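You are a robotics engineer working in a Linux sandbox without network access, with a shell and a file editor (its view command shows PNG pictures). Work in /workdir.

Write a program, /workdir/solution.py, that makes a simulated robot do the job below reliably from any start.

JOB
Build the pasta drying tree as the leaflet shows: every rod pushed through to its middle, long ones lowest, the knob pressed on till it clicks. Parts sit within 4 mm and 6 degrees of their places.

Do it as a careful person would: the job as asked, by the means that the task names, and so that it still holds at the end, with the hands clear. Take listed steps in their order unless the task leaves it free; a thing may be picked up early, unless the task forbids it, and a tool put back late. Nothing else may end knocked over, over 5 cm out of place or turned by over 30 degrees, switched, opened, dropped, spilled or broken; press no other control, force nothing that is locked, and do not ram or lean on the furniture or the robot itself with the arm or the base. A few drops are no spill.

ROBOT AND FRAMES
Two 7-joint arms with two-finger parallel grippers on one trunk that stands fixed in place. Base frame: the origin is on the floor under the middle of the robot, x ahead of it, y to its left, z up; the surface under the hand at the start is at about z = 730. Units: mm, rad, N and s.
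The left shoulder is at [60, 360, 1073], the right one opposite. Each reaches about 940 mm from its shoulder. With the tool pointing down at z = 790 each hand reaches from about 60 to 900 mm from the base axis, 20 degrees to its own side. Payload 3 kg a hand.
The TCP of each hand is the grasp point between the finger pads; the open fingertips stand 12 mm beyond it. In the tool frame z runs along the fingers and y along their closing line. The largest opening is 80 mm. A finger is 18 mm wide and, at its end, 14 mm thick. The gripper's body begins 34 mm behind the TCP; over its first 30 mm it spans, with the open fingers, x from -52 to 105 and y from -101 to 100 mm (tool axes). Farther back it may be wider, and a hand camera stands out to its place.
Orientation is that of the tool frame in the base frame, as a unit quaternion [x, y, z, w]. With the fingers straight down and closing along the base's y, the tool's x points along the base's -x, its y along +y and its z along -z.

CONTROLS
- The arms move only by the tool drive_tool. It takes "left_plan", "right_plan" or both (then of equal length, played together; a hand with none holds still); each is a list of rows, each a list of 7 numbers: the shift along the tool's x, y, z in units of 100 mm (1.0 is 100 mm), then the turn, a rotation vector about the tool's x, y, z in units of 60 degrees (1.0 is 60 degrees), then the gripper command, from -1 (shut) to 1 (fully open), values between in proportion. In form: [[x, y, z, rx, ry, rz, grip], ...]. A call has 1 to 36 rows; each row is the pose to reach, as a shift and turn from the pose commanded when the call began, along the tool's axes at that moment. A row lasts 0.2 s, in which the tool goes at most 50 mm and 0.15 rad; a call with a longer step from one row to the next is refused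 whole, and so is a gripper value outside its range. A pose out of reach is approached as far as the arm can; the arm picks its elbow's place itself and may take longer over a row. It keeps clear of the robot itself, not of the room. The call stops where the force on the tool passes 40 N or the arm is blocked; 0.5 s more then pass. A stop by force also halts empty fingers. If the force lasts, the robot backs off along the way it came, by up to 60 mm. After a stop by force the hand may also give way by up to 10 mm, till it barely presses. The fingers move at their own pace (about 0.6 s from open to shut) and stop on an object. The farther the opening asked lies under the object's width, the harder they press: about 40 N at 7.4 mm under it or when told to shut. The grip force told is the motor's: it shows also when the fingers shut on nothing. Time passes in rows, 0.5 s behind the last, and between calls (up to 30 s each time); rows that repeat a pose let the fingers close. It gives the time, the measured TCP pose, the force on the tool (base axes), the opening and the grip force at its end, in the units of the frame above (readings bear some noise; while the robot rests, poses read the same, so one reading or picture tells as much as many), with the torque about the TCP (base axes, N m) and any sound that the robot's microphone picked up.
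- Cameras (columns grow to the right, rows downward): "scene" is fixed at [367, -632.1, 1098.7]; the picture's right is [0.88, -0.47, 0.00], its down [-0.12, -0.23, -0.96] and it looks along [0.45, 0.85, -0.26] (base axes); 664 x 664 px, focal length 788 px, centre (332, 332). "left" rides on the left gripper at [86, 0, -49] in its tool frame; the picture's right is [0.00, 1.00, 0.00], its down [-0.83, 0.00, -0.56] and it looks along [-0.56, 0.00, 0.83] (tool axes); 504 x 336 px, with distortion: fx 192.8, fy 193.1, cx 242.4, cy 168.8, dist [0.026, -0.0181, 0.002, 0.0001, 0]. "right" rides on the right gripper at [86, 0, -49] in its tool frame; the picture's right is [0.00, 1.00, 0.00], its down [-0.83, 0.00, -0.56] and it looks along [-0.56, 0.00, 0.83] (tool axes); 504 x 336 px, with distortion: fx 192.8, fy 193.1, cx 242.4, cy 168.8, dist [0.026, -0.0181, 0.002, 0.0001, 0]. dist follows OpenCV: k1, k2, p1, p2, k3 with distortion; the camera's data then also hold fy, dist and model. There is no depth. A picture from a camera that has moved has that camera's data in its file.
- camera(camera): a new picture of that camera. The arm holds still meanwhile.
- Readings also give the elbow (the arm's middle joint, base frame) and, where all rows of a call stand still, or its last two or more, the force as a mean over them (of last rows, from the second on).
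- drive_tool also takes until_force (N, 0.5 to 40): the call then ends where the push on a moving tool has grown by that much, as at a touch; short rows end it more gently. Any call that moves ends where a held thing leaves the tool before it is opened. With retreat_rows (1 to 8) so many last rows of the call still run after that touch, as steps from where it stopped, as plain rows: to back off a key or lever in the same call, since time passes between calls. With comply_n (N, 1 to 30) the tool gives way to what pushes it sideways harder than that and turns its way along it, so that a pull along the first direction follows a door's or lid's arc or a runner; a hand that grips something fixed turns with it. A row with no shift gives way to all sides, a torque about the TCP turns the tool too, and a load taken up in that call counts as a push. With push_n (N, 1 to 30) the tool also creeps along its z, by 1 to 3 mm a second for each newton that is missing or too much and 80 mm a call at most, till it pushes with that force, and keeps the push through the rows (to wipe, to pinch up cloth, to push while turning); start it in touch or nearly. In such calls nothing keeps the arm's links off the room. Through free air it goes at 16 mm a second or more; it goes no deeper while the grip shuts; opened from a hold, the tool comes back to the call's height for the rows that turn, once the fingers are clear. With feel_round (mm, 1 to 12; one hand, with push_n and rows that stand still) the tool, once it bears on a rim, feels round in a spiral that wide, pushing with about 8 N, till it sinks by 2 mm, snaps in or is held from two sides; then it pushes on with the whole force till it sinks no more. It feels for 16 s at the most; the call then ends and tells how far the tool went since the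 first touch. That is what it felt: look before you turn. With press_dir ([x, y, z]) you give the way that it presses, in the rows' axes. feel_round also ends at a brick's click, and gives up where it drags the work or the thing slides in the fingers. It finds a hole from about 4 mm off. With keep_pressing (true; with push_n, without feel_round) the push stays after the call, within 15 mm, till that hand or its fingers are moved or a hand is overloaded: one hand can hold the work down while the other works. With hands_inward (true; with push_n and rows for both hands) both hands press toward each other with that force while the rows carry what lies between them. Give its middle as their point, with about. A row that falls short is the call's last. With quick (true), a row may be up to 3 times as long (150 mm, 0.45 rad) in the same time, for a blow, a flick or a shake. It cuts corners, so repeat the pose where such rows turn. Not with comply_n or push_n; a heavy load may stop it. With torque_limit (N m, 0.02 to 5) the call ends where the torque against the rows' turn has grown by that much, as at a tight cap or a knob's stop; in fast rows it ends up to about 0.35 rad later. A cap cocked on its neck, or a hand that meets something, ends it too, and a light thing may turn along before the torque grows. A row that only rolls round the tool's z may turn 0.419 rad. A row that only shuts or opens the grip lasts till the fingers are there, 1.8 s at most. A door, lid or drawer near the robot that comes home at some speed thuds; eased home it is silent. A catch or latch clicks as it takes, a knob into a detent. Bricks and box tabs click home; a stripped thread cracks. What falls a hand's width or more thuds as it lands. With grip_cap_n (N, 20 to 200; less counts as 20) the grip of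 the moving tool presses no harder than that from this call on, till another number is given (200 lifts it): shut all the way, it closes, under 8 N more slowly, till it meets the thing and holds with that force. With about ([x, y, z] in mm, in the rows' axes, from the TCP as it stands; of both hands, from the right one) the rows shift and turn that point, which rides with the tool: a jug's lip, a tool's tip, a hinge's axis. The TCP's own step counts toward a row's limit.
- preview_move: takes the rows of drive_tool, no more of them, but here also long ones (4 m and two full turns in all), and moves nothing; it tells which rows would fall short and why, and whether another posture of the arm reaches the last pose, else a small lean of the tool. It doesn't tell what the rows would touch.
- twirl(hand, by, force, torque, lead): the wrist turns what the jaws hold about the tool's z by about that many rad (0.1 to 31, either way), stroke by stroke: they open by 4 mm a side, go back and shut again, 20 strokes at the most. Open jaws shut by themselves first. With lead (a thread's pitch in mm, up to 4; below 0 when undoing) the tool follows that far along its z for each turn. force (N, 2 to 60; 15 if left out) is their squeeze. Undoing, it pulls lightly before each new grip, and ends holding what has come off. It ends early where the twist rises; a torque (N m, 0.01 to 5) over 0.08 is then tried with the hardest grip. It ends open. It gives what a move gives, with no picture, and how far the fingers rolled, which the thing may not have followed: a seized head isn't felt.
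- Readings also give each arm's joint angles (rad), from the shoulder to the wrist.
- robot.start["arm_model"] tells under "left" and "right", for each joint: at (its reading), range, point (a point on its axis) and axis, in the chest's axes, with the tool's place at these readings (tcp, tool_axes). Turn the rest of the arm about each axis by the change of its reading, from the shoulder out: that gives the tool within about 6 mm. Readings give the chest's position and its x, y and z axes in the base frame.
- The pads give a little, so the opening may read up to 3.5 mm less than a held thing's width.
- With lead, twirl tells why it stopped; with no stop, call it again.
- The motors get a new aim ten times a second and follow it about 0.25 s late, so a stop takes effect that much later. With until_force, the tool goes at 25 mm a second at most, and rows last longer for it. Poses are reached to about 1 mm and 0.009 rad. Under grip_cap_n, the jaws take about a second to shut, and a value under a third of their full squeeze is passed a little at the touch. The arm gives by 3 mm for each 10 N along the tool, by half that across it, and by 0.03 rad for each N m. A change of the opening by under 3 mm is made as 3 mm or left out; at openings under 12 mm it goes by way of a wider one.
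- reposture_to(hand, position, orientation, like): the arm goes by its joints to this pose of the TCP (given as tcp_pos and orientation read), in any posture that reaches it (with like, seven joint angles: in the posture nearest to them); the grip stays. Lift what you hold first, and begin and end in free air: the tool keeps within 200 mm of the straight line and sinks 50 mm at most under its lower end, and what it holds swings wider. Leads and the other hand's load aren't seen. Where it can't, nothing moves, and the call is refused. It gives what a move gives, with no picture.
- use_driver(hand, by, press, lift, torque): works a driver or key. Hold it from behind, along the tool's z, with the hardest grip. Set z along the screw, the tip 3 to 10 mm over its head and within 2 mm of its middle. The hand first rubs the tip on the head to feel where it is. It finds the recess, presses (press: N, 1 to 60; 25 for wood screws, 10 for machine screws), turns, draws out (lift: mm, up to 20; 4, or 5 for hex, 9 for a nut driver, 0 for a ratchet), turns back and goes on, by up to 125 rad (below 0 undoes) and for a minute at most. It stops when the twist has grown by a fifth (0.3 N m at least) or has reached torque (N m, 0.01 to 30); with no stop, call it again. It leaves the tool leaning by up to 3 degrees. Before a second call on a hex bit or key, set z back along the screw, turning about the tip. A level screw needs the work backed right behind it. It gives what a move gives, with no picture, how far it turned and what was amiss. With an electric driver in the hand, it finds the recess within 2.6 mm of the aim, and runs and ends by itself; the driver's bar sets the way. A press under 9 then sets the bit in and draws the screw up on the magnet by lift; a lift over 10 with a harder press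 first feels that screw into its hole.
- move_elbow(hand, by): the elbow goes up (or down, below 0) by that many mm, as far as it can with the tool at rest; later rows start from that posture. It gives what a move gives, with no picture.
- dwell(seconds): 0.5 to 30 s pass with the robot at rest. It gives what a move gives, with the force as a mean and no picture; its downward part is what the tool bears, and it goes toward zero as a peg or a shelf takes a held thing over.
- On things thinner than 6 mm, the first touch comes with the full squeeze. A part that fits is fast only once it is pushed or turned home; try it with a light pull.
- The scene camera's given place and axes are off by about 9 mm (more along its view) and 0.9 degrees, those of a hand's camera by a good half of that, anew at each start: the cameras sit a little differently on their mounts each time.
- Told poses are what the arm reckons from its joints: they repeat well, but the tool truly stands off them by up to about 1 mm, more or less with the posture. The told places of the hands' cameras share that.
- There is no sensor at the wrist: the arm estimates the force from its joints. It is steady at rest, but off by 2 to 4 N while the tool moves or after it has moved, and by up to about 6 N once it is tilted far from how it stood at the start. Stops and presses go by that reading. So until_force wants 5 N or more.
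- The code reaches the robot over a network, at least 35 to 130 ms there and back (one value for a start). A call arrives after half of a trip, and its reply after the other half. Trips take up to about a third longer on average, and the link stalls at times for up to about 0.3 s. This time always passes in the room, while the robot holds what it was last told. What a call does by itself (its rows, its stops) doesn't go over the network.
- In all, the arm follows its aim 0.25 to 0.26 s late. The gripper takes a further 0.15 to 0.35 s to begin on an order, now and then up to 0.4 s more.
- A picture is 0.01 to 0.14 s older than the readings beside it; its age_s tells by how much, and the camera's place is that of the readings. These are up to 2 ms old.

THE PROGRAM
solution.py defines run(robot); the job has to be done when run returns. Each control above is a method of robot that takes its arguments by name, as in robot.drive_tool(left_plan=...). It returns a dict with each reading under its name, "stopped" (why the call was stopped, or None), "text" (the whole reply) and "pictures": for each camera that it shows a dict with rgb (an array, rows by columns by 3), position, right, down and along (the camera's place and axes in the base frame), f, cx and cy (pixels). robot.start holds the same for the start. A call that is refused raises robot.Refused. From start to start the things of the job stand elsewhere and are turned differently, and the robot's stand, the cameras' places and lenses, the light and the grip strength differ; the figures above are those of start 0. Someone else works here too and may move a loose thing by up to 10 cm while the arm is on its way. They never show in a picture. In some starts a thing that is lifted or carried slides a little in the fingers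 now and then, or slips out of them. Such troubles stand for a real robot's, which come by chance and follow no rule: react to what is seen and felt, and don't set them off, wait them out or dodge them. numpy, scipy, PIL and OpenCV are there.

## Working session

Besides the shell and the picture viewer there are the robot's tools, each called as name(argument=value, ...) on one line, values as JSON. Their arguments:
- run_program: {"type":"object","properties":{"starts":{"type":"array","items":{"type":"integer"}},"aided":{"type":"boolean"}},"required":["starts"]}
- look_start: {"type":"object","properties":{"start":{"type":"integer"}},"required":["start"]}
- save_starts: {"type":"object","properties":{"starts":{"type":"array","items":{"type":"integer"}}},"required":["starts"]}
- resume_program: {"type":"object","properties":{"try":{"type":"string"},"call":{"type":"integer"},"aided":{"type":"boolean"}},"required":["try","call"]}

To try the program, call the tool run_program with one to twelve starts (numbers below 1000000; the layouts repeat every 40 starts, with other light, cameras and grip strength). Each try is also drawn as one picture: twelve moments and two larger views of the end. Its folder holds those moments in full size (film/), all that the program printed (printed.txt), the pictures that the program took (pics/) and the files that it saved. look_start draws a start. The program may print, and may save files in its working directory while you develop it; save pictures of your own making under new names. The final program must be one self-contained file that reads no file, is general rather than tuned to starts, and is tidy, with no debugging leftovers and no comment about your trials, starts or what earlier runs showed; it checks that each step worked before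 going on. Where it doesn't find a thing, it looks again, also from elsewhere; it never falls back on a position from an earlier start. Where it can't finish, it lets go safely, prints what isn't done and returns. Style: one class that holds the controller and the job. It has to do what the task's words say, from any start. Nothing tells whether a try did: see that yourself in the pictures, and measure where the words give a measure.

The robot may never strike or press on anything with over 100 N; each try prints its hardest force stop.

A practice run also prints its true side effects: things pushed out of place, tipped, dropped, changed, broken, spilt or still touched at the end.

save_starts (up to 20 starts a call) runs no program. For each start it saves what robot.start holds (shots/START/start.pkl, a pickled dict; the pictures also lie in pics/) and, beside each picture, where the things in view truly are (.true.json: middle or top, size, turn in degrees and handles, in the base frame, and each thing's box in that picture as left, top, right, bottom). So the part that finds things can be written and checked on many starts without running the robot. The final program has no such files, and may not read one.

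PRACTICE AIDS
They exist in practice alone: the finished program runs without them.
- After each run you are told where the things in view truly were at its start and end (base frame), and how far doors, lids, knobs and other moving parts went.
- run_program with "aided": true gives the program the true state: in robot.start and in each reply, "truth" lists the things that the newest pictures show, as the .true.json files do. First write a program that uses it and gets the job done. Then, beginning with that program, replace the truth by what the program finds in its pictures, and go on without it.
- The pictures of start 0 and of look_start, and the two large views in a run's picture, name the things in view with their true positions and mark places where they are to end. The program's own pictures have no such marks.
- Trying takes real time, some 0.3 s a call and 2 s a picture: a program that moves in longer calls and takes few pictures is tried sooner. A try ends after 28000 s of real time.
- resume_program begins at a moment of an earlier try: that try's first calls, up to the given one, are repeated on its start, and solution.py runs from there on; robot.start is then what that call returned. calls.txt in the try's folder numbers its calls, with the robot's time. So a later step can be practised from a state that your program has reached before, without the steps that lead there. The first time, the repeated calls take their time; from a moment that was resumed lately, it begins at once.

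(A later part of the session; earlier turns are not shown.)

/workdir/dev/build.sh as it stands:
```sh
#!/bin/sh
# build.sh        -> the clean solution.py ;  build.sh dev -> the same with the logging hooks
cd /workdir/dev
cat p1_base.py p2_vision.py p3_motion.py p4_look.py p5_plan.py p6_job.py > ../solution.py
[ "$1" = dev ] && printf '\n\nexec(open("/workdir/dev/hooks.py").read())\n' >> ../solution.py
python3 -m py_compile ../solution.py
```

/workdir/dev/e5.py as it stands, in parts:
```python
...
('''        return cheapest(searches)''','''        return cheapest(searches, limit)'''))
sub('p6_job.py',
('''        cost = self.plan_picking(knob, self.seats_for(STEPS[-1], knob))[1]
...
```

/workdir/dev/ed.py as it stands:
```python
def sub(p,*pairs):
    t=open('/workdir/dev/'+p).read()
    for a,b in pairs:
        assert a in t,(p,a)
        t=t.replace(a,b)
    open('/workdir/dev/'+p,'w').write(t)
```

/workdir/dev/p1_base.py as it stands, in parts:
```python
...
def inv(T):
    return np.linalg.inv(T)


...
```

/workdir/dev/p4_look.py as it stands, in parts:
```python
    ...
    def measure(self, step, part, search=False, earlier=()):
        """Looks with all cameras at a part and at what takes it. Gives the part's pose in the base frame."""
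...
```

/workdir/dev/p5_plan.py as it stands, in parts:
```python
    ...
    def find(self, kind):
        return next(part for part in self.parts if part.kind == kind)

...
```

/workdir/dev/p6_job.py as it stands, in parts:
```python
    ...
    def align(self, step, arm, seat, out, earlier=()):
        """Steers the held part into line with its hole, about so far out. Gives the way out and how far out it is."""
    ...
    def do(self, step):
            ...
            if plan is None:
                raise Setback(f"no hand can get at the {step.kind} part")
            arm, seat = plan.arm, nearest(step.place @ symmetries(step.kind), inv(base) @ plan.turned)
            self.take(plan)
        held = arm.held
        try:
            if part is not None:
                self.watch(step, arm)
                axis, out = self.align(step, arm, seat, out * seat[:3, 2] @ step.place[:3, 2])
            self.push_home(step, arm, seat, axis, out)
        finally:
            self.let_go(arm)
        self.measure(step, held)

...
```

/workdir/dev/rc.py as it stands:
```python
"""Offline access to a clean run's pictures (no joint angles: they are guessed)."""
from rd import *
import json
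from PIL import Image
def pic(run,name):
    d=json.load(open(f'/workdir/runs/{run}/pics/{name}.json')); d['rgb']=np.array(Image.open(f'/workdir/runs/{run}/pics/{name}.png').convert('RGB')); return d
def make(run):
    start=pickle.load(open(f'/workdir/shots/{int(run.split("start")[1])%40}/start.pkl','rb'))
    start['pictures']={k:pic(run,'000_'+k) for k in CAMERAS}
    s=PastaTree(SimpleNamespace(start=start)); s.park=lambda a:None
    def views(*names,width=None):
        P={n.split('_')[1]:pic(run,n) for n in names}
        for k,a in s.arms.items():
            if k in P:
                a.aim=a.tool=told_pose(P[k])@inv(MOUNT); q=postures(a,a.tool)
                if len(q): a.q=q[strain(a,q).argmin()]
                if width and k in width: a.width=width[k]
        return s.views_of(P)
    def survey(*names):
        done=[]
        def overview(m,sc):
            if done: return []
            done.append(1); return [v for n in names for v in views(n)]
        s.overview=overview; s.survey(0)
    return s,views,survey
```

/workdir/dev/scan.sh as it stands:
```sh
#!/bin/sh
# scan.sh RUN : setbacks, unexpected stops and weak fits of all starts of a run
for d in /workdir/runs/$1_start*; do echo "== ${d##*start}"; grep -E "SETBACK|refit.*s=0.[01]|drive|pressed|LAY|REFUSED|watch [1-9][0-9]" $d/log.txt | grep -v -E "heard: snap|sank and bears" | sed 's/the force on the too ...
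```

```bash
cd /workdir/runs; grep "meas#" 047_start339/log.txt | awk '{print $1,$2,$3,$5,$6,$7,$8}' | head -24 | cut -c1-60 | paste - - ; grep -B7 -A4 "384.9" 047_start338/log.txt | cut -c1-170;  grep -B7 -A9 "484.0" 047_start338/log.txt | cut -c1-170
```

```text
91.4 meas#11 out=50.7 [1. 2.] ang=1.85 s	95.6 meas#12 out=31.4 [-1.8 0.3] ang=1.29 s
96.9 meas#13 out=29.8 [-0.6 0.9] ang=0.65 s	98.8 meas#14 out=23.0 [-1. 1.6] ang=0.67 s
116.4 meas#15 out=24.5 [-1.6 3.7] ang=3.98 s	123.8 meas#17 out=37.3 [-6.1 2.5] ang=4.04 s
129.4 meas#18 out=30.5 [-0.7 -0.2] ang=0.40 s	131.1 meas#19 out=20.0 [-0.3 -0.5] ang=0.49 s
137.2 meas#20 out=-0.0 [-0.8 -0.7] ang=1.57 s	140.8 meas#21 out=0.3 [-0.1 -0.1] ang=0.44 s
173.4 meas#25 out=175.5 [-1.1 -1. ] ang=0.68	176.9 meas#26 out=152.0 [-0.4 -0.2] ang=0.06 s
178.7 meas#27 out=137.9 [-0.4 -0.7] ang=0.07 s	180.3 meas#28 out=132.0 [ 0. -0.5] ang=0.18
182.5 meas#29 out=107.8 [ 0. -0.5] ang=0.09	185.1 meas#30 out=71.5 [-1. 0.] ang=0.08 s
187.8 meas#31 out=34.5 [-0.1 0.2] ang=0.33 s	190.3 meas#32 out=1.7 [ 0.1 -0.1] ang=0.19
191.8 meas#33 out=-0.4 [ 0.1 -0.4] ang=0.21	195.5 meas#34 out=-0.6 [-1.1 0.8] ang=0.19 s
224.2 meas#38 out=175.2 [0.9 0.1] ang=0.28 s	228.1 meas#39 out=152.7 [0.9 1.1] ang=0.36 s
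229.9 meas#40 out=138.6 [0.4 0.6] ang=0.42 s	231.4 meas#41 out=131.9 [0.4 0.4] ang=0.46 s
 366.6  meas#76 out=-0.7 tip [-0.7  0.4] ang=0.02 s 0.52/97 0.42/50 0.44/38 0.38/82 0.39/60 0.57/150 base [729.9  60.6 940.2] F 
 366.6 DO a red rod into bore 6
 366.6 plan red right at83 tilt15 cam+1 lean0 op28 c0.7 0s at [ 654.3 -137.5  762.6]
 371.8  refit#77 red  s=0.40 n=171 moved [0.1 0.5 0.6] [0. 0. 0.]
 374.6  refit#78 red  s=0.37 n=167 moved [ 0.1  0.2 -0.3] [-0.  0. -0.]
 378.8  took w 8.8 err [-0.1  0.6  0.3]
 380.4  refit#79 red held s=0.26 n=86 moved [-27.6   0.   24.4] [-0.  17.3  0. ]
 384.9  drive right False stopped in row 6 (right hand): the force on the tool changed by as much as was asked; the  [] F [ 2.1  1.2 -0.4] left 5.5 w 8.4 []
 388.2 SETBACK the red part has slid to the fingertips ['do', 'fetch', 'lift']
 438.9  refit#86 red  s=0.18 n=408 moved [  9.8  -1.  -18.8] [-0.3 -2.1  0. ]
 438.9  refit#86 knob  s=0.30 n=150 moved [0.7 4.2 5.9] [ 1.8 -0.8 -0. ]
 438.9 SURVEY 11s [('foot', 731, 60, 772), ('leaflet', 982, 136, 730), ('post', 731, 60, 871), ('green', 730, 60, 852), ('green', 731, 60, 874), ('yellow', 730, 60, 918),
 468.6  refit#90 red held s=0.51 n=224 moved [-0.9  0.5 -0.3] [-0.1  0.1  0. ]
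 468.6  meas#90 out=134.8 tip [-0.3 -0. ] ang=0.81 s 0.53/64 0.40/62 0.62/91 0.37/134 0.43/67 0.52/124 base [731.7  60.8 961.8] F [ 0.2 -0.2 -1.3]
 472.2  meas#91 out=112.5 tip [ 0.8 -0.8] ang=0.44 s 0.52/72 0.43/62 0.64/91 0.40/132 0.41/66 0.51/121 base [731.4  61.2 962. ] F [ 0.6  0.8 -1.4]
 474.1  meas#92 out=98.0 tip [-0.4 -0.3] ang=0.32 s 0.49/66 0.46/55 0.63/81 0.40/132 0.39/65 0.51/120 base [731.4  61.4 962.1] F [0.4 1.4 0.6]
 475.7  meas#93 out=92.1 tip [-0.5 -0.1] ang=0.35 s 0.48/71 0.45/55 0.65/77 0.40/132 0.42/65 0.50/120 base [731.3  61.1 962.2] F [ 0.   1.  -0.1]
 478.1  meas#94 out=67.8 tip [-0.2  0. ] ang=0.60 s 0.48/60 0.41/51 0.65/58 0.38/132 0.48/67 0.49/121 base [731.2  61.1 962.2] F [ 1.7  1.1 -1. ]
 480.9  meas#95 out=32.2 tip [ 0.5 -0.5] ang=0.78 s 0.40/77 0.36/45 0.61/42 0.36/131 0.48/62 0.49/120 base [731.3  61.  962.2] F [0.9 1.1 0.3]
 484.0  drive right False stopped in row 6 (right hand): the force on the tool changed by as much as was asked; the  [] F [-0.9  0.7 -0.1] left 4.3 w 8.8 []
 484.0  meas#96 out=12.1 tip [ 4.5 -0.1] ang=3.06 s 0.42/72 0.29/41 0.56/34 0.39/165 0.44/63 0.51/127 base [739.4  61.7 962.3] F [-0.9  0.7 -0.1]
 484.0  refit#97 red held s=0.43 n=157 moved [ 0.   0.  -0.9] [ 0.   0.2 -0. ]
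 484.0  meas#97 out=11.7 tip [ 4.4 -0. ] ang=3.02 s 0.44/73 0.29/40 0.57/34 0.42/165 0.43/63 0.51/127 base [739.1  61.6 962.5] F [-0.9  0.7 -0.1]
 487.4  meas#98 out=3.1 tip [-0.5 -0.8] ang=0.29 s 0.42/74 0.28/39 0.53/30 0.38/130 0.40/58 0.51/120 base [731.   60.8 962.6] F [ 1.2  0.3 -0.5]
 489.2  meas#99 out=11.4 tip [-0.5 -0.5] ang=0.07 s 0.44/73 0.30/41 0.56/34 0.38/128 0.40/58 0.52/121 base [731.2  59.8 962.5] F [ 1.6  1.  -0.9]
 491.0  meas#100 out=8.1 tip [3.3 0.1] ang=2.20 s 0.42/72 0.27/40 0.57/32 0.40/159 0.41/62 0.51/128 base [737.8  60.4 962.4] F [-0.2  0.8  2.2]
 491.0  refit#101 red held s=0.42 n=153 moved [ 0.1 -0.  -1. ] [ 0.   0.2 -0. ]
 491.0  meas#101 out=7.9 tip [ 3.4 -0. ] ang=2.26 s 0.42/72 0.27/40 0.56/32 0.40/159 0.42/62 0.52/129 base [737.6  60.3 962.5] F [-0.2  0.8  2.2]
 494.6  meas#102 out=4.2 tip [ 5.3 -0.4] ang=3.33 s 0.40/71 0.30/40 0.52/31 0.41/172 0.42/58 0.49/128 base [740.7  61.3 962.6] F [-4.5  0.1  1.1]
 494.6  refit#103 red held s=0.40 n=148 moved [-0.3 -0.  -0.8] [-0.   0.3 -0. ]
 494.6  meas#103 out=3.6 tip [ 5.2 -0.8] ang=3.29 s 0.41/70 0.28/40 0.52/30 0.41/172 0.42/60 0.49/128 base [740.5  61.2 962.6] F [-4.5  0.1  1.1]
 498.1  meas#104 out=1.6 tip [ 3.8 -0.4] ang=2.34 s 0.41/72 0.31/40 0.54/30 0.41/163 0.39/59 0.49/129 base [738.5  60.7 962.7] F [ 0.2 -0.3  1. ]
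```

run_program(starts=[340,341,342,343,344,345,346,347,348,349], aided=true)

```text
start 340: the program ran to its end; ended at 475 s after 482 calls; force stops 0; side effects: none; picture: runs/048_start340/film.png
truly, at the start (base frame, mm): marble foot middle [726.0, -30.0, 757.0], turned -93.0 degrees; drying tree post middle [773.0, 232.0, 758.0], turned -97.0 degrees; long drying rod middle [713.0, -305.0, 759.0], turned -3.0 degrees; long drying rod middle [718.0, -185.0, 759.0], turned -3.0 degrees; medium drying rod middle [709.0, -385.0, 759.0], turned -3.0 degrees; medium drying rod middle [715.0, -265.0, 759.0], turned -3.0 degrees; short drying rod middle [717.0, -225.0, 759.0], turned -3.0 degrees; short drying rod middle [711.0, -345.0, 759.0], turned -3.0 degrees; top knob middle [631.0, 235.0, 757.0], turned 89.0 degrees; black work board middle [725.0, -40.0, 746.0], turned -93.0 degrees
truly, at the end (base frame, mm): marble foot middle [726.0, -30.0, 757.0], turned -93.0 degrees; drying tree post middle [726.0, -30.0, 871.0], turned 87.0 degrees; long drying rod middle [725.0, -30.0, 873.0], turned -3.0 degrees; long drying rod middle [726.0, -30.0, 851.0], turned 88.0 degrees; medium drying rod middle [726.0, -30.0, 895.0], turned 87.0 degrees; medium drying rod middle [726.0, -30.0, 917.0], turned -3.0 degrees; short drying rod middle [726.0, -30.0, 939.0], turned 87.0 degrees; short drying rod middle [726.0, -31.0, 961.0], turned -3.0 degrees; top knob middle [726.0, -30.0, 1003.0], turned 110.0 degrees
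The drying tree is built.

start 341: the program ran to its end; ended at 766 s after 635 calls; force stops 0; side effects: none; picture: runs/048_start341/film.png
truly, at the start (base frame, mm): marble foot middle [740.0, 79.0, 757.0], turned -93.0 degrees; drying tree post middle [851.0, 276.0, 758.0], turned 33.0 degrees; long drying rod middle [727.0, -196.0, 759.0], turned -3.0 degrees; long drying rod middle [733.0, -76.0, 759.0], turned -3.0 degrees; medium drying rod middle [724.0, -276.0, 759.0], turned -3.0 degrees; medium drying rod middle [729.0, -156.0, 759.0], turned -3.0 degrees; short drying rod middle [731.0, -116.0, 759.0], turned -3.0 degrees; short drying rod middle [726.0, -236.0, 759.0], turned -3.0 degrees; top knob middle [631.0, 216.0, 757.0], turned 47.0 degrees; black work board middle [739.0, 69.0, 746.0], turned -93.0 degrees
truly, at the end (base frame, mm): marble foot middle [740.0, 79.0, 757.0], turned -93.0 degrees; drying tree post middle [740.0, 79.0, 871.0], turned 88.0 degrees; long drying rod middle [740.0, 78.0, 873.0], turned -2.0 degrees; long drying rod middle [740.0, 78.0, 851.0], turned 88.0 degrees; medium drying rod middle [739.0, 77.0, 895.0], turned 88.0 degrees; medium drying rod middle [740.0, 78.0, 917.0], turned -2.0 degrees; short drying rod middle [740.0, 79.0, 939.0], turned 87.0 degrees; short drying rod middle [740.0, 78.0, 961.0], turned -2.0 degrees; top knob middle [740.0, 79.0, 1003.0], turned 124.0 degrees
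Setback: the knob part has turned too far in the fingers; looking again.
Setback: there is no clear way for the right arm; looking again.
The drying tree is built.

start 342: the program ran to its end; ended at 522 s after 478 calls; force stops 0; side effects: none; picture: runs/048_start342/film.png
truly, at the start (base frame, mm): marble foot middle [733.0, 86.0, 757.0], turned -91.0 degrees; drying tree post middle [780.0, 441.0, 758.0], turned 81.0 degrees; long drying rod middle [730.0, -189.0, 759.0], turned -1.0 degrees; long drying rod middle [732.0, -69.0, 759.0], turned -1.0 degrees; medium drying rod middle [729.0, -269.0, 759.0], turned -1.0 degrees; medium drying rod middle [731.0, -149.0, 759.0], turned -1.0 degrees; short drying rod middle [731.0, -109.0, 759.0], turned -1.0 degrees; short drying rod middle [730.0, -229.0, 759.0], turned -1.0 degrees; top knob middle [616.0, 150.0, 757.0], turned 83.0 degrees; black work board middle [733.0, 76.0, 746.0], turned -91.0 degrees
truly, at the end (base frame, mm): marble foot middle [733.0, 86.0, 757.0], turned -91.0 degrees; drying tree post middle [734.0, 86.0, 871.0], turned 89.0 degrees; long drying rod middle [733.0, 85.0, 873.0], turned -1.0 degrees; long drying rod middle [733.0, 86.0, 851.0], turned 89.0 degrees; medium drying rod middle [733.0, 86.0, 895.0], turned 89.0 degrees; medium drying rod middle [734.0, 86.0, 917.0], turned -1.0 degrees; short drying rod middle [734.0, 86.0, 961.0], turned -1.0 degrees; short drying rod middle [733.0, 87.0, 939.0], turned 89.0 degrees; top knob middle [734.0, 86.0, 1003.0], turned 109.0 degrees
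The drying tree is built.

start 343: the program ran to its end; ended at 485 s after 466 calls; force stops 0; side effects: none; picture: runs/048_start343/film.png
truly, at the start (base frame, mm): marble foot middle [742.0, 39.0, 757.0], turned -94.0 degrees; drying tree post middle [867.0, 162.0, 758.0], turned -13.0 degrees; long drying rod middle [721.0, -235.0, 759.0], turned -4.0 degrees; long drying rod middle [730.0, -116.0, 759.0], turned -4.0 degrees; medium drying rod middle [715.0, -315.0, 759.0], turned -4.0 degrees; medium drying rod middle [724.0, -195.0, 759.0], turned -4.0 degrees; short drying rod middle [727.0, -156.0, 759.0], turned -4.0 degrees; short drying rod middle [718.0, -275.0, 759.0], turned -4.0 degrees; top knob middle [759.0, 291.0, 757.0], turned -47.0 degrees; black work board middle [741.0, 29.0, 746.0], turned -94.0 degrees
truly, at the end (base frame, mm): marble foot middle [742.0, 39.0, 757.0], turned -94.0 degrees; drying tree post middle [742.0, 39.0, 871.0], turned 86.0 degrees; long drying rod middle [742.0, 38.0, 873.0], turned -4.0 degrees; long drying rod middle [742.0, 39.0, 851.0], turned 86.0 degrees; medium drying rod middle [742.0, 40.0, 895.0], turned 86.0 degrees; medium drying rod middle [742.0, 38.0, 917.0], turned -4.0 degrees; short drying rod middle [742.0, 38.0, 961.0], turned -4.0 degrees; short drying rod middle [742.0, 39.0, 939.0], turned 86.0 degrees; top knob middle [742.0, 39.0, 1003.0], turned 121.0 degrees
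The drying tree is built.

start 344: the program ran to its end; ended at 788 s after 629 calls; force stops 0; side effects: none; picture: runs/048_start344/film.png
truly, at the start (base frame, mm): marble foot middle [738.0, 10.0, 757.0], turned -93.0 degrees; drying tree post middle [814.0, 133.0, 758.0], turned 73.0 degrees; long drying rod middle [724.0, -265.0, 759.0], turned -3.0 degrees; long drying rod middle [730.0, -145.0, 759.0], turned -3.0 degrees; medium drying rod middle [720.0, -345.0, 759.0], turned -3.0 degrees; medium drying rod middle [726.0, -225.0, 759.0], turned -3.0 degrees; short drying rod middle [728.0, -185.0, 759.0], turned -3.0 degrees; short drying rod middle [722.0, -305.0, 759.0], turned -3.0 degrees; top knob middle [758.0, 285.0, 757.0], turned -114.0 degrees; black work board middle [737.0, 0.0, 746.0], turned -93.0 degrees
truly, at the end (base frame, mm): marble foot middle [738.0, 10.0, 757.0], turned -93.0 degrees; drying tree post middle [738.0, 10.0, 871.0], turned 87.0 degrees; long drying rod middle [737.0, 9.0, 873.0], turned -3.0 degrees; long drying rod middle [737.0, 10.0, 851.0], turned 88.0 degrees; medium drying rod middle [737.0, 10.0, 895.0], turned 87.0 degrees; medium drying rod middle [738.0, 10.0, 917.0], turned -3.0 degrees; short drying rod middle [737.0, 10.0, 939.0], turned 87.0 degrees; short drying rod middle [738.0, 10.0, 961.0], turned 177.0 degrees; top knob middle [738.0, 10.0, 1003.0], turned 70.0 degrees
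Setback: the post part did not come up; looking again.
Setback: the right arm stopped on its way: stopped (right hand): the held thing left the tool; the commanded pose is now the measured one; looking again.
Setback: the right arm stopped on its way: stopped (right hand): the held thing left the tool; the commanded pose is now the measured one; looking again.
The drying tree is built.

start 345: the program ran to its end; ended at 485 s after 480 calls; force stops 0; side effects: none; picture: runs/048_start345/film.png
truly, at the start (base frame, mm): marble foot middle [746.0, 108.0, 757.0], turned -88.0 degrees; drying tree post middle [811.0, 233.0, 758.0], turned -104.0 degrees; long drying rod middle [754.0, -167.0, 759.0], turned 2.0 degrees; long drying rod middle [750.0, -47.0, 759.0], turned 2.0 degrees; medium drying rod middle [756.0, -247.0, 759.0], turned 2.0 degrees; medium drying rod middle [753.0, -127.0, 759.0], turned 2.0 degrees; short drying rod middle [752.0, -87.0, 759.0], turned 2.0 degrees; short drying rod middle [755.0, -207.0, 759.0], turned 2.0 degrees; top knob middle [674.0, 436.0, 757.0], turned -56.0 degrees; black work board middle [746.0, 98.0, 746.0], turned -88.0 degrees
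truly, at the end (base frame, mm): marble foot middle [746.0, 108.0, 757.0], turned -88.0 degrees; drying tree post middle [746.0, 108.0, 871.0], turned 92.0 degrees; long drying rod middle [745.0, 107.0, 873.0], turned 2.0 degrees; long drying rod middle [746.0, 108.0, 851.0], turned 92.0 degrees; medium drying rod middle [745.0, 108.0, 895.0], turned 92.0 degrees; medium drying rod middle [746.0, 108.0, 917.0], turned 2.0 degrees; short drying rod middle [745.0, 108.0, 939.0], turned 92.0 degrees; short drying rod middle [746.0, 107.0, 961.0], turned 2.0 degrees; top knob middle [746.0, 108.0, 1003.0], turned 110.0 degrees
The drying tree is built.

start 346: the program ran to its end; ended at 515 s after 500 calls; force stops 0; side effects: none; picture: runs/048_start346/film.png
truly, at the start (base frame, mm): marble foot middle [756.0, 80.0, 757.0], turned -90.0 degrees; drying tree post middle [832.0, 319.0, 758.0], turned -149.0 degrees; long drying rod middle [755.0, -195.0, 759.0], turned 0.0 degrees; long drying rod middle [756.0, -75.0, 759.0], turned 0.0 degrees; medium drying rod middle [755.0, -275.0, 759.0], turned 0.0 degrees; medium drying rod middle [756.0, -155.0, 759.0], turned 0.0 degrees; short drying rod middle [756.0, -115.0, 759.0], turned 0.0 degrees; short drying rod middle [755.0, -235.0, 759.0], turned 0.0 degrees; top knob middle [708.0, 299.0, 757.0], turned 161.0 degrees; black work board middle [756.0, 70.0, 746.0], turned -90.0 degrees
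truly, at the end (base frame, mm): marble foot middle [756.0, 81.0, 757.0], turned -90.0 degrees; drying tree post middle [757.0, 81.0, 871.0], turned 90.0 degrees; long drying rod middle [757.0, 80.0, 873.0], turned 0.0 degrees; long drying rod middle [756.0, 81.0, 851.0], turned 90.0 degrees; medium drying rod middle [757.0, 81.0, 895.0], turned 90.0 degrees; medium drying rod middle [757.0, 80.0, 917.0], turned 0.0 degrees; short drying rod middle [757.0, 81.0, 961.0], turned 0.0 degrees; short drying rod middle [756.0, 81.0, 939.0], turned 90.0 degrees; top knob middle [757.0, 81.0, 1003.0], turned 102.0 degrees
The drying tree is built.

start 347: the program ran to its end; ended at 508 s after 502 calls; force stops 0; side effects: none; picture: runs/048_start347/film.png
truly, at the start (base frame, mm): marble foot middle [722.0, 38.0, 757.0], turned -93.0 degrees; drying tree post middle [778.0, 288.0, 758.0], turned 69.0 degrees; long drying rod middle [707.0, -236.0, 759.0], turned -3.0 degrees; long drying rod middle [713.0, -117.0, 759.0], turned -3.0 degrees; medium drying rod middle [702.0, -316.0, 759.0], turned -3.0 degrees; medium drying rod middle [709.0, -196.0, 759.0], turned -3.0 degrees; short drying rod middle [711.0, -157.0, 759.0], turned -3.0 degrees; short drying rod middle [704.0, -276.0, 759.0], turned -3.0 degrees; top knob middle [695.0, 223.0, 757.0], turned -5.0 degrees; black work board middle [722.0, 28.0, 746.0], turned -93.0 degrees
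truly, at the end (base frame, mm): marble foot middle [722.0, 38.0, 757.0], turned -93.0 degrees; drying tree post middle [722.0, 38.0, 871.0], turned 87.0 degrees; long drying rod middle [722.0, 38.0, 851.0], turned 86.0 degrees; long drying rod middle [723.0, 38.0, 873.0], turned -3.0 degrees; medium drying rod middle [722.0, 38.0, 895.0], turned 87.0 degrees; medium drying rod middle [722.0, 39.0, 917.0], turned -3.0 degrees; short drying rod middle [722.0, 38.0, 939.0], turned 87.0 degrees; short drying rod middle [722.0, 38.0, 961.0], turned -3.0 degrees; top knob middle [722.0, 38.0, 1003.0], turned 67.0 degrees
The drying tree is built.

start 348: the program ran to its end; ended at 774 s after 639 calls; force stops 0; side effects: none; picture: runs/048_start348/film.png
truly, at the start (base frame, mm): marble foot middle [813.0, 86.0, 757.0], turned -93.0 degrees; drying tree post middle [866.0, 328.0, 758.0], turned -85.0 degrees; long drying rod middle [798.0, -189.0, 759.0], turned -3.0 degrees; long drying rod middle [805.0, -69.0, 759.0], turned -3.0 degrees; medium drying rod middle [794.0, -269.0, 759.0], turned -3.0 degrees; medium drying rod middle [800.0, -149.0, 759.0], turned -3.0 degrees; short drying rod middle [802.0, -109.0, 759.0], turned -3.0 degrees; short drying rod middle [796.0, -229.0, 759.0], turned -3.0 degrees; top knob middle [791.0, 426.0, 757.0], turned -92.0 degrees; black work board middle [812.0, 76.0, 746.0], turned -93.0 degrees
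truly, at the end (base frame, mm): marble foot middle [813.0, 86.0, 757.0], turned -93.0 degrees; drying tree post middle [813.0, 86.0, 871.0], turned 87.0 degrees; long drying rod middle [813.0, 85.0, 851.0], turned 87.0 degrees; long drying rod middle [812.0, 86.0, 873.0], turned -3.0 degrees; medium drying rod middle [813.0, 85.0, 917.0], turned -3.0 degrees; medium drying rod middle [812.0, 85.0, 895.0], turned 87.0 degrees; short drying rod middle [813.0, 85.0, 939.0], turned 87.0 degrees; short drying rod middle [812.0, 85.0, 961.0], turned -3.0 degrees; top knob middle [813.0, 86.0, 1003.0], turned 83.0 degrees
Setback: the right arm stopped on its way: stopped (right hand): the held thing left the tool; the commanded pose is now the measured one; looking again.
Setback: the yellow part has slid to the fingertips; looking again.
Setback: the red part did not come up; looking again.
The drying tree is built.

start 349: the program ran to its end; ended at 679 s after 576 calls; force stops 0; side effects: none; picture: runs/048_start349/film.png
truly, at the start (base frame, mm): marble foot middle [776.0, 14.0, 757.0], turned -92.0 degrees; drying tree post middle [815.0, 357.0, 758.0], turned -31.0 degrees; long drying rod middle [766.0, -261.0, 759.0], turned -2.0 degrees; long drying rod middle [770.0, -141.0, 759.0], turned -2.0 degrees; medium drying rod middle [763.0, -341.0, 759.0], turned -2.0 degrees; medium drying rod middle [768.0, -221.0, 759.0], turned -2.0 degrees; short drying rod middle [769.0, -181.0, 759.0], turned -2.0 degrees; short drying rod middle [765.0, -301.0, 759.0], turned -2.0 degrees; top knob middle [665.0, 116.0, 757.0], turned 34.0 degrees; black work board middle [776.0, 4.0, 746.0], turned -92.0 degrees
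truly, at the end (base frame, mm): marble foot middle [776.0, 14.0, 757.0], turned -92.0 degrees; drying tree post middle [776.0, 14.0, 871.0], turned 88.0 degrees; long drying rod middle [776.0, 14.0, 873.0], turned -2.0 degrees; long drying rod middle [775.0, 14.0, 851.0], turned 89.0 degrees; medium drying rod middle [775.0, 14.0, 895.0], turned 88.0 degrees; medium drying rod middle [776.0, 14.0, 917.0], turned -2.0 degrees; short drying rod middle [776.0, 15.0, 939.0], turned 88.0 degrees; short drying rod middle [776.0, 14.0, 961.0], turned -2.0 degrees; top knob middle [776.0, 14.0, 1003.0], turned 128.0 degrees
Setback: the post part did not come up; looking again.
Setback: the yellow part has slid to the fingertips; looking again.
The drying tree is built.
```

```bash
cd /workdir/dev; ./scan.sh 048; grep -c "meas#" ../runs/048*/log.txt | tr '\n' ' ' | sed 's/..\/runs\/048_start//g; s/\/log.txt//g'
```

```text
== 340
== 341
 474.1  watch 28s cam [427.7 259.3 994.6] holder z [ 0.7  0.7 -0. ]
 485.9 SETBACK the knob part has turned too far in the fingers ['do', 'enter', 'align']
 491.9 LAY DOWN
 496.0 SETBACK there is no clear way for the right arm ['survey', 'park', 'travel']
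 503.8 LAY DOWN
 514.8  drive left False stopped in row 8 (left hand): FORCE [-1.7  0.6  2.5] left 6.1 w 29.4 []
 598.0  drive left False stopped in row 3 (left hand): FORCE [-2.5  0.   7.8] left 9.1 w 29.4 []
 641.0 pressed True
== 342
== 343
== 344
  77.2  drive left False stopped in row 4 (left hand): the held thing left the tool; the commanded pose is now the  [] F [-0.5 -0.
  77.2 SETBACK the post part did not come up ['do', 'fetch', 'lift']
 404.6  refit#75 red held s=0.11 n=181 moved [-37.2   0.1  59.1] [ 0.  56.7 -0. ]
 407.1 SETBACK the right arm stopped on its way: stopped (right hand): the held thing left the tool; the commanded pose is now the
 458.1  refit#82 red  s=0.11 n=388 moved [-2.9 -2.5 -2.9] [ 0.1 -0.4 -0. ]
 484.4 SETBACK the right arm stopped on its way: stopped (right hand): the held thing left the tool; the commanded pose is now the
 524.1  refit#92 red  s=0.06 n=505 moved [ 0.1  0.  -0.9] [ 0.2 -2.3 -0. ]
== 345
== 346
  89.7  drive left False stopped in row 3 (left hand): FORCE [ 0.4 -0.1 -0.1] left 4.2 w 31.9 []
 350.3  drive right False stopped in row 5 (right hand): FORCE [ 2.3 -1.6 -0.1] left 20.2 w 9.0 []
== 347
  72.5 LAY DOWN
  82.0  drive left False stopped in row 7 (left hand): FORCE [-0.7 -0.9  2.9] left 4.2 w 29.4 []
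== 348
 245.2 SETBACK the right arm stopped on its way: stopped (right hand): the held thing left the tool; the commanded pose is now the
 293.1  refit#50 yellow  s=0.10 n=468 moved [-0.3  0.9 -2.9] [ 0.9 -0.  -0. ]
 387.7 SETBACK the yellow part has slid to the fingertips ['do', 'enter', 'align']
 394.9 LAY DOWN
 406.8  drive right False stopped in row 6 (right hand): FORCE [ 0.2 -1.2  1.6] left 3.3 w 8.5 []
 568.0  drive right False stopped in row 5 (right hand): the held thing left the tool; the commanded pose is now the [] F [-2.1  0
 568.0 SETBACK the red part did not come up ['do', 'fetch', 'lift']
 611.1  refit#110 red  s=0.11 n=436 moved [-4.8  6.2  9.1] [ 0.6 -0.8 -0. ]
== 349
  81.4  drive left False stopped in row 5 (left hand): the held thing left the tool; the commanded pose is now the  [] F [1.5 2.1 
  81.4 SETBACK the post part did not come up ['do', 'fetch', 'lift']
 128.1  refit#16 post  s=0.17 n=598 moved [-6.7  3.8 -3.8] [ -0.2   0.8 -14.8]
 315.6  drive right False stopped in row 6 (right hand): FORCE [-1.2 -1.3  0.4] left 8.0 w 8.7 []
 319.7 SETBACK the yellow part has slid to the fingertips ['do', 'fetch', 'lift']
340:63 341:74 342:63 343:60 344:63 345:64 346:69 347:64 348:68 349:65 
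```

```bash
cd /workdir; tail -2 solution.py; ls runs | tail -2; sed -n '/DO the knob/,$p' runs/048_start341/log.txt | cut -c1-175 | head -60
```

```text
exec(open("/workdir/dev/hooks.py").read())
048_start348
048_start349
 405.7 DO the knob onto the post
 405.7 plan knob left at26 tilt-0 cam+1 lean-0 op49 c3.3 1s at [633.9 221.5 761.2]
 413.2  refit#90 knob  s=0.31 n=126 moved [0.1 4.9 6.1] [ 0.  -0.2 -0. ]
 416.1  refit#91 knob  s=0.36 n=115 moved [ 0.3  0.5 -0.4] [1.  0.1 0. ]
 421.0  took w 29.1 err [7.1 1.6 0.2]
 425.9  route 0s [[623, 203, 814], [593, 271, 814], [607, 227, 897], [623, 203, 954], [654, 211, 1003], [573, 119, 991], [671, 86, 1017], [741, 79, 1022]]
 474.1  watch 28s cam [427.7 259.3 994.6] holder z [ 0.7  0.7 -0. ]
 483.0  watch 4s cam [614.7 300.4 994.2] holder z [ 0.7  0.7 -0. ]
 483.0  refit#93 knob held s=0.34 n=99 moved [ 2.5 -0.8  0.9] [-2.9  0.  -0. ]
 483.0  meas#93 out=41.9 tip [5.3 0.3] ang=10.14 s 0.31/51 0.31/28 0.31/12 0.00/0 0.40/160 0.45/63 base [738.5  78.8 981.9] F [-0.3  1.9  2.8]
 485.9  meas#94 out=17.4 tip [ 1.2 -0.7] ang=3.42 s 0.30/54 0.33/30 0.32/14 0.04/1 0.40/161 0.43/61 base [738.2  78.9 982.1] F [-2.3  1.   4.2]
 485.9 SETBACK the knob part has turned too far in the fingers ['do', 'enter', 'align']
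 491.9 LAY DOWN
 496.0 SETBACK there is no clear way for the right arm ['survey', 'park', 'travel']
 503.8 LAY DOWN
 503.8  route 0s [[737, 78, 999], [737, 78, 1059], [693, 181, 978], [677, 214, 943], [668, 373, 824]]
 514.8  drive left False stopped in row 8 (left hand): the force on the tool changed by as much as was asked; the c [] F [-1.7  0.6  2.5] left 6.1 w 29.4 []
 555.0  refit#101 knob  s=0.35 n=115 moved [-5.6  9.   2.3] [ 5.3 10.1  0.5]
 555.0 SURVEY 10s [('foot', 739, 79, 772), ('leaflet', 963, 30, 730), ('post', 739, 80, 871), ('green', 739, 80, 851), ('green', 739, 80, 873), ('yellow', 739, 80, 917), ('yel
 555.0 DO the knob onto the post
 555.0 plan knob left at27 tilt10 cam+1 lean0 op49 c3.0 0s at [640.2 381.2 763.1]
 566.8  refit#102 knob  s=0.41 n=90 moved [ 0.  -0.9 -1.2] [0.3 0.  0. ]
 569.8  refit#103 knob  s=0.38 n=92 moved [ 0.3 -0.  -0.4] [-0.   0.1 -0. ]
 574.6  took w 29.4 err [ 0.9 -1.1 -0.1]
 576.2  route 0s [[667, 381, 809], [676, 280, 816], [677, 156, 999], [739, 80, 1022]]
 587.4  watch 1s cam [ 486.9   80.6 1024.8] holder z [-0.1 -1.  -0.2]
 593.4  watch 1s cam [695.3 -72.1 992.9] holder z [-0.1 -1.  -0.2]
 593.4  refit#105 knob held s=0.29 n=117 moved [ 2.1 -2.3  2.7] [-4.6 -2.3  0.1]
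 593.4  meas#105 out=42.4 tip [-0.8 -3.4] ang=4.25 s 0.18/46 0.33/47 0.00/0 0.04/1 0.33/52 0.46/147 base [739.5  78.7 982.4] F [-3.5  0.8  4.6]
 596.0  meas#106 out=17.6 tip [0.7 0.5] ang=2.62 s 0.15/43 0.32/45 0.00/0 0.06/2 0.33/51 0.43/129 base [739.7  78.6 982.4] F [-3.2 -0.2  6.4]
 598.0  drive left False stopped in row 3 (left hand): the force on the tool changed by as much as was asked; the c [] F [-2.5  0.   7.8] left 9.1 w 29.4 []
 598.0  meas#107 out=13.9 tip [-0.2 -5.2] ang=13.89 s 0.23/56 0.34/42 0.00/0 0.00/0 0.34/43 0.45/127 base [739.5  79.  982.5] F [-2.5  0.   7.8]
 608.0  watch 1s cam [ 543.3   81.9 1020.7] holder z [-0.1 -1.  -0.1]
 608.0  refit#109 knob held s=0.27 n=130 moved [-2.5  1.7 -0.2] [4.  3.8 0.1]
 608.0  meas#109 out=27.1 tip [ 3.2 -4. ] ang=10.79 s 0.20/57 0.28/29 0.00/0 0.00/0 0.52/125 0.45/146 base [739.5  77.8 982.6] F [-3.1  0.5  6. ]
 610.9  meas#110 out=17.8 tip [ 0.3 -0.2] ang=1.18 s 0.22/56 0.24/31 0.00/0 0.00/0 0.54/122 0.36/108 base [739.6  77.8 982.6] F [-3.5  0.6  6.1]
 612.8  meas#111 out=4.8 tip [-0.7 -0.3] ang=8.41 s 0.15/52 0.44/30 0.00/0 0.00/0 0.55/104 0.39/106 base [740.   78.1 982.7] F [-3.1  0.1  5.7]
 621.9  meas#112 out=-0.7 tip [-0.2 -0.4] ang=0.43 s 0.42/40 0.58/30 0.00/0 0.40/109 0.54/107 0.41/97 base [739.   78.4 982.8] F 
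 621.9 DO the knob onto the post
 639.1  drive left False stopped in row 19 (left hand): the force on the tool changed by as much as was asked; the  ['heard: snap'] F [ 0.7 -1.3  4.3] left 25.0 w 0.0 []
 641.0 pressed True
 676.8  refit#119 knob  s=0.34 n=120 moved [-0.3  0.3  0.5] [ 0.  -0.1 -0. ]
 676.8 SURVEY 12s [('foot', 739, 79, 772), ('leaflet', 963, 30, 730), ('post', 739, 80, 872), ('green', 739, 78, 851), ('green', 739, 80, 872), ('yellow', 739, 80, 916), ('yel
 676.8 DO a red rod into bore 5
 676.8 plan red left at83 tilt15 cam+1 lean-1 op28 c0.0 0s at [741.5 160.1 942.6]
 689.4  refit#120 red  s=0.54 n=134 moved [-0.1  0.4  2.2] [-0.1  0.1 -0. ]
 692.2  refit#121 red  s=0.56 n=134 moved [-0.2  0.3 -1.4] [-0.   0.1 -0. ]
 696.6  took w 9.0 err [ 1.5  0.2 -0.4]
 701.0  watch 0s cam [ 562.7   10.3 1005.1] holder z [-0.  -0.3 -1. ]
 701.0  refit#122 red held s=0.54 n=113 moved [ 0.6  0.2 -0.6] [-0.1  0.2 -0. ]
 701.0  meas#122 out=0.1 tip [-1.1 -0.1] ang=0.28 s 0.36/40 0.60/61 0.27/14 0.44/53 0.47/167 0.45/126 base [739.7  79.  940.8] F [-2.2 -0.4  2. ]
 704.0  meas#123 out=3.1 tip [-0.5 -1.1] ang=0.33 s 0.36/39 0.60/60 0.35/16 0.48/44 0.48/153 0.42/118 base [739.6  78.9 940.8] F [-1.7 -1.   2.2]
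 705.5  meas#124 out=0.1 tip [-0.3 -1.3] ang=0.29 s 0.37/40 0.59/61 0.34/15 0.46/50 0.47/169 0.44/129 base [739.7  78.8 941. ] F [-2.3 -1.1  3.1]
 709.4  meas#125 out=0.1 tip [-1.2 -1.4] ang=0.29 s 0.47/53 0.64/72 0.50/41 0.48/126 0.50/170 0.49/164 base [739.  79. 941.] F 
 747.4 SURVEY 13s [('foot', 739, 79, 772), ('leaflet', 963, 30, 730), ('post', 739, 80, 872), ('green', 739, 78, 852), ('green', 739, 80, 873), ('yellow', 739, 80, 918), ('yel
 765.8 maxrss 244
```

```bash
cd /workdir/runs; for d in 045_* 047_* 048_*; do echo ${d#*start} $(grep SURVEY $d/log.txt | tail -1 | sed 's/.*\] \[/[/'); done | paste - - | cut -c1-140; grep SURVEY 048_start341/log.txt | sed 's/.*red/red/' | cut -c1-200; sed -n '/DO a red rod into bore 5/,/DO a red rod into bore 6/p' 048_start346/log.txt | cut -c1-170 | tail -14
```

```text
283 [0.4, 0.2, 0.6, 1.1, -0.2, 0.4, 0.2, -0.1]	291 [0.8, -0.0, 0.6, -1.0, 0.0, -0.8, 0.7, -1.4]
294 [0.8, 0.2, -0.2, -0.3, -0.1, 0.1, -1.0, -0.3]	295 [0.9, 0.7, 0.1, 1.0, 0.3, 0.5, 0.4, -0.0]
297 [0.9, 0.9, -0.1, 0.4, 0.1, -0.1, -0.5, -0.3]	301 [0.8, 0.7, 0.2, 0.0, 0.4, 0.1, 0.2, -0.7]
302 [1.2, 0.5, 1.0, -0.2, 0.7, -0.1, 0.1, -0.8]	306 [0.8, 0.1, -0.2, 0.1, 0.4, 0.8, 0.3, -0.1]
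309 [0.9, 0.3, 0.6, 1.1, 0.6, -0.4, -0.5, -2.3]	313 [0.9, 0.2, 0.3, -0.5, 0.3, -0.5, -0.5, 0.3]
330 [1.0, 1.2, 0.5, 1.0, 0.5, 0.6, -0.1, -0.5]	331 [0.7, 0.9, 0.3, 0.3, 0.2, -0.9, -0.2, -0.1]
332 [0.7, 0.8, -0.3, 0.9, -0.7, 0.6, -0.2, -0.3]	333 [0.8, -0.1, 0.6, -0.1, -0.3, 0.9, -0.0, -0.1]
334 [0.4, 0.9, 0.7, 0.7, -0.4, 0.0, -0.1, 0.8]	335 [0.5, 1.3, 0.5, 0.7, -0.1, 0.6, -0.4, 0.2]
336 [0.6, 0.6, 0.9, 1.2, -0.5, 1.1, -0.3, -0.1]	337 [0.7, -0.4, -0.2, -0.4, -0.0, 0.2, -0.3, -0.1]
338 [0.1, 0.4, 0.4, -1.0, 0.6, -1.4, 1.1, -0.1]	339 [1.2, -0.2, -0.6, 0.5, -0.8, -0.0, -1.4, -0.8]
340 [0.6, -0.0, 0.6, -0.2, 0.3, 0.4, 0.2, -0.4]	341 [1.1, 2.5, -0.0, 1.6, -0.2, 0.9, -0.2, 1.5]
342 [0.9, 0.5, 0.7, 0.2, -0.3, -0.2, -0.0, -0.1]	343 [0.6, 0.1, 0.3, -1.0, -0.1, -0.1, 0.2, -2.0]
344 [-0.2, 0.4, 0.8, -0.5, -0.0, -0.1, -0.6, 0.9]	345 [1.2, 0.5, 0.8, 0.4, -0.0, 0.3, 0.4, -0.6]
346 [-0.3, 0.6, -0.2, -0.5, 0.1, -0.5, 0.3, 0.5]	347 [0.9, -0.6, 0.0, 0.4, 0.7, 0.5, 0.5, 0.1]
348 [0.6, 0.2, 0.2, -0.6, -0.1, 0.3, 0.6, -0.1]	349 [0.7, 0.5, 0.2, 0.1, -0.1, -0.2, -0.4, -0.2]
red', 725, -236, 759), ('knob', 630, 217, 758)] [inf, inf, inf, inf, inf, inf, inf, inf]
red', 740, 80, 962), ('knob', 646, 381, 758)] [0.3, 0.6, -0.2, 0.8, -0.3, -0.2, -0.6, inf]
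red', 739, 80, 961), ('knob', 738, 79, 1003)] [0.6, 2.1, -0.2, 1.4, -0.6, 2.8, -0.5, 0.1]
red', 739, 81, 962), ('knob', 738, 78, 1005)] [1.1, 2.5, -0.0, 1.6, -0.2, 0.9, -0.2, 1.5]
 343.2  meas#72 out=91.7 tip [-0.1 -0.4] ang=0.38 s 0.35/79 0.34/52 0.40/15 0.38/77 0.57/57 0.51/106 base [756.1  81.5 940.6] F [ 1.1 -0.3  0. ]
 345.3  meas#73 out=67.7 tip [-0.3 -0. ] ang=0.41 s 0.31/69 0.32/50 0.38/23 0.38/77 0.58/58 0.48/96 base [756.1  81.2 940.6] F [ 2.8  1.5 -0.3]
 348.1  meas#74 out=31.7 tip [-0.7 -0.8] ang=0.13 s 0.47/83 0.28/45 0.32/27 0.39/77 0.56/63 0.49/96 base [756.   81.  940.6] F [2.2 0.3 0. ]
 350.3  drive right False stopped in row 5 (right hand): the force on the tool changed by as much as was asked; the  [] F [ 2.3 -1.6 -0.1] left 20.2 w 9.0 []
 350.3  meas#75 out=26.7 tip [ 2.5 -0.6] ang=2.37 s 0.48/81 0.27/45 0.34/28 0.45/138 0.56/65 0.47/111 base [756.8  87.6 940.8] F [ 2.3 -1.6 -0.1]
 350.3  refit#76 red held s=0.42 n=156 moved [-0.1 -0.3 -1.8] [-0.2 -0.2  0. ]
 350.3  meas#76 out=26.6 tip [ 2.5 -0.6] ang=2.33 s 0.48/81 0.28/45 0.34/28 0.47/138 0.56/66 0.46/108 base [756.7  87.6 940.9] F [ 2.3 -1.6 -0.1]
 353.4  meas#77 out=25.5 tip [ 2.6 -0.6] ang=2.31 s 0.47/83 0.29/45 0.38/29 0.47/138 0.55/62 0.41/74 base [755.2  87.3 941. ] F [3.9 0.  0. ]
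 354.7  meas#78 out=20.2 tip [-0.7  0.2] ang=0.13 s 0.45/83 0.28/44 0.39/31 0.38/77 0.54/57 0.50/87 base [755.9  81.6 940.9] F [ 3.5  0.4 -0.5]
 356.0  meas#79 out=24.3 tip [-0.5  0.1] ang=0.17 s 0.48/84 0.28/45 0.35/30 0.39/77 0.56/57 0.50/88 base [755.9  81.7 940.8] F [ 2.2  2.  -0.6]
 357.7  meas#80 out=14.3 tip [-0.5  0.3] ang=0.08 s 0.46/83 0.29/44 0.40/31 0.39/77 0.53/59 0.49/85 base [755.9  81.7 940.7] F [1.7 0.4 0.4]
 359.5  meas#81 out=-0.5 tip [-0.6  0.2] ang=0.19 s 0.49/81 0.26/40 0.40/34 0.39/77 0.51/56 0.49/86 base [755.7  81.7 940.7] F [1.2 0.1 0. ]
 363.2  meas#82 out=-0.3 tip [-1.  -0.1] ang=0.29 s 0.51/98 0.52/52 0.41/34 0.39/77 0.50/63 0.52/81 base [756.2  81.7 940.7] F 
 363.2 DO a red rod into bore 6
```

```bash
cd /workdir/dev; cat > /tmp/e.py <<'EOF'
from ed import sub
sub('p6_job.py',
('''                axis, out = self.align(step, arm, seat, out * seat[:3, 2] @ step.place[:3, 2])''',
'''                now = self.measure(step, held, True)
                axis, out = self.align(step, arm, seat, (inv(self.find(step.base).pose @ seat) @ now)[2, 3])'''))
EOF
PYTHONPATH=. python3 /tmp/e.py; cat extra_faults.py | cut -c1-200
```

```text
import os
def _faults(s,plan):
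    """plan: {step index: fault}; each fires once"""
    plan=dict(plan); cur=[None]; do,push,through=s.do,s.push_home,s.pass_through
    def do2(st): cur[0]=next(k for k,x in enumerate(STEPS) if x is st); return do(st)
    def push2(step,arm,seat,axis,out):
        f=plan.get(cur[0])
        if f and f[0]=='stop':
            plan.pop(cur[0]); note('FAULT',f)
            if f[1] is not None: s.line(arm,shifted(arm.aim,(f[1]-out)*axis),6,until_force=12)
            return
        if f and f[0]=='tilt':
            plan.pop(cur[0]); note('FAULT',f); out=s.slide(step,arm,axis,out,out-40)
            P=pose((s.find(step.base).pose@step.place)[:3,3]); s.line(arm,P@turn(np.cross(Z,axis),f[1]*DEG)@inv(P)@arm.aim,6)
        if f and f[0]=='shove':
            plan.pop(cur[0]); note('FAULT',f); out=s.slide(step,arm,axis,out,out-40)
            P=pose((s.find(step.base).pose@step.place)[:3,3]); s.line(arm,P@turn(np.cross(Z,axis),f[1]*DEG)@inv(P)@arm.aim,6); s.line(arm,shifted(arm.aim,-25*axis),4)
            out=s.standing_out(step,arm,axis)
        return push(step,arm,seat,axis,out)
    def through2(arm,way):
        f=plan.get(cur[0])
        if f and f[0] in('drop','sink') and arm.held is not None:
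            plan.pop(cur[0]); W=np.r_[[arm.q],way]; x=f[1]*(len(W)-1); k=min(int(x),len(W)-2); q=W[k]+(W[k+1]-W[k])*(x-k)
            through(arm,np.r_[W[1:k+1],[q]]); note('FAULT',f,(arm.aim@arm.held.pose)[:3,3]); s.set_jaws(arm,arm.width+14); s.set_jaws(arm,0)
            if f[0]=='sink': return
            raise Setback('dropped')
        return through(arm,way)
    s.do,s.push_home,s.pass_through=do2,push2,through2
_faults(s,{0:{3:('stop',35),4:('stop',-14),7:('stop',None)},1:{0:('sink',1),1:('tilt',3),4:('tilt',-3),7:('stop',None)},2:{2:('shove',4),5:('stop',None),6:('stop',6)},
 3:{0:('stop',10),1:('stop',None),6:('stop',-8),7:('stop',5)},4:{0:('sink',1),3:('shove',-4),5:('stop',40)},
 5:{0:('drop',1)},6:{7:('drop',.6)},7:{0:('stop',None),2:('stop',100),7:('stop',3)},8:{5:('drop',1)},9:{1:('drop',1),4:('drop',.7)}}[int(os.getcwd().split('start')[1])%10])
```

```bash
cd /workdir/dev; cp extra_faults.py extra.py; ./build.sh dev
```

```text
(no output)
```

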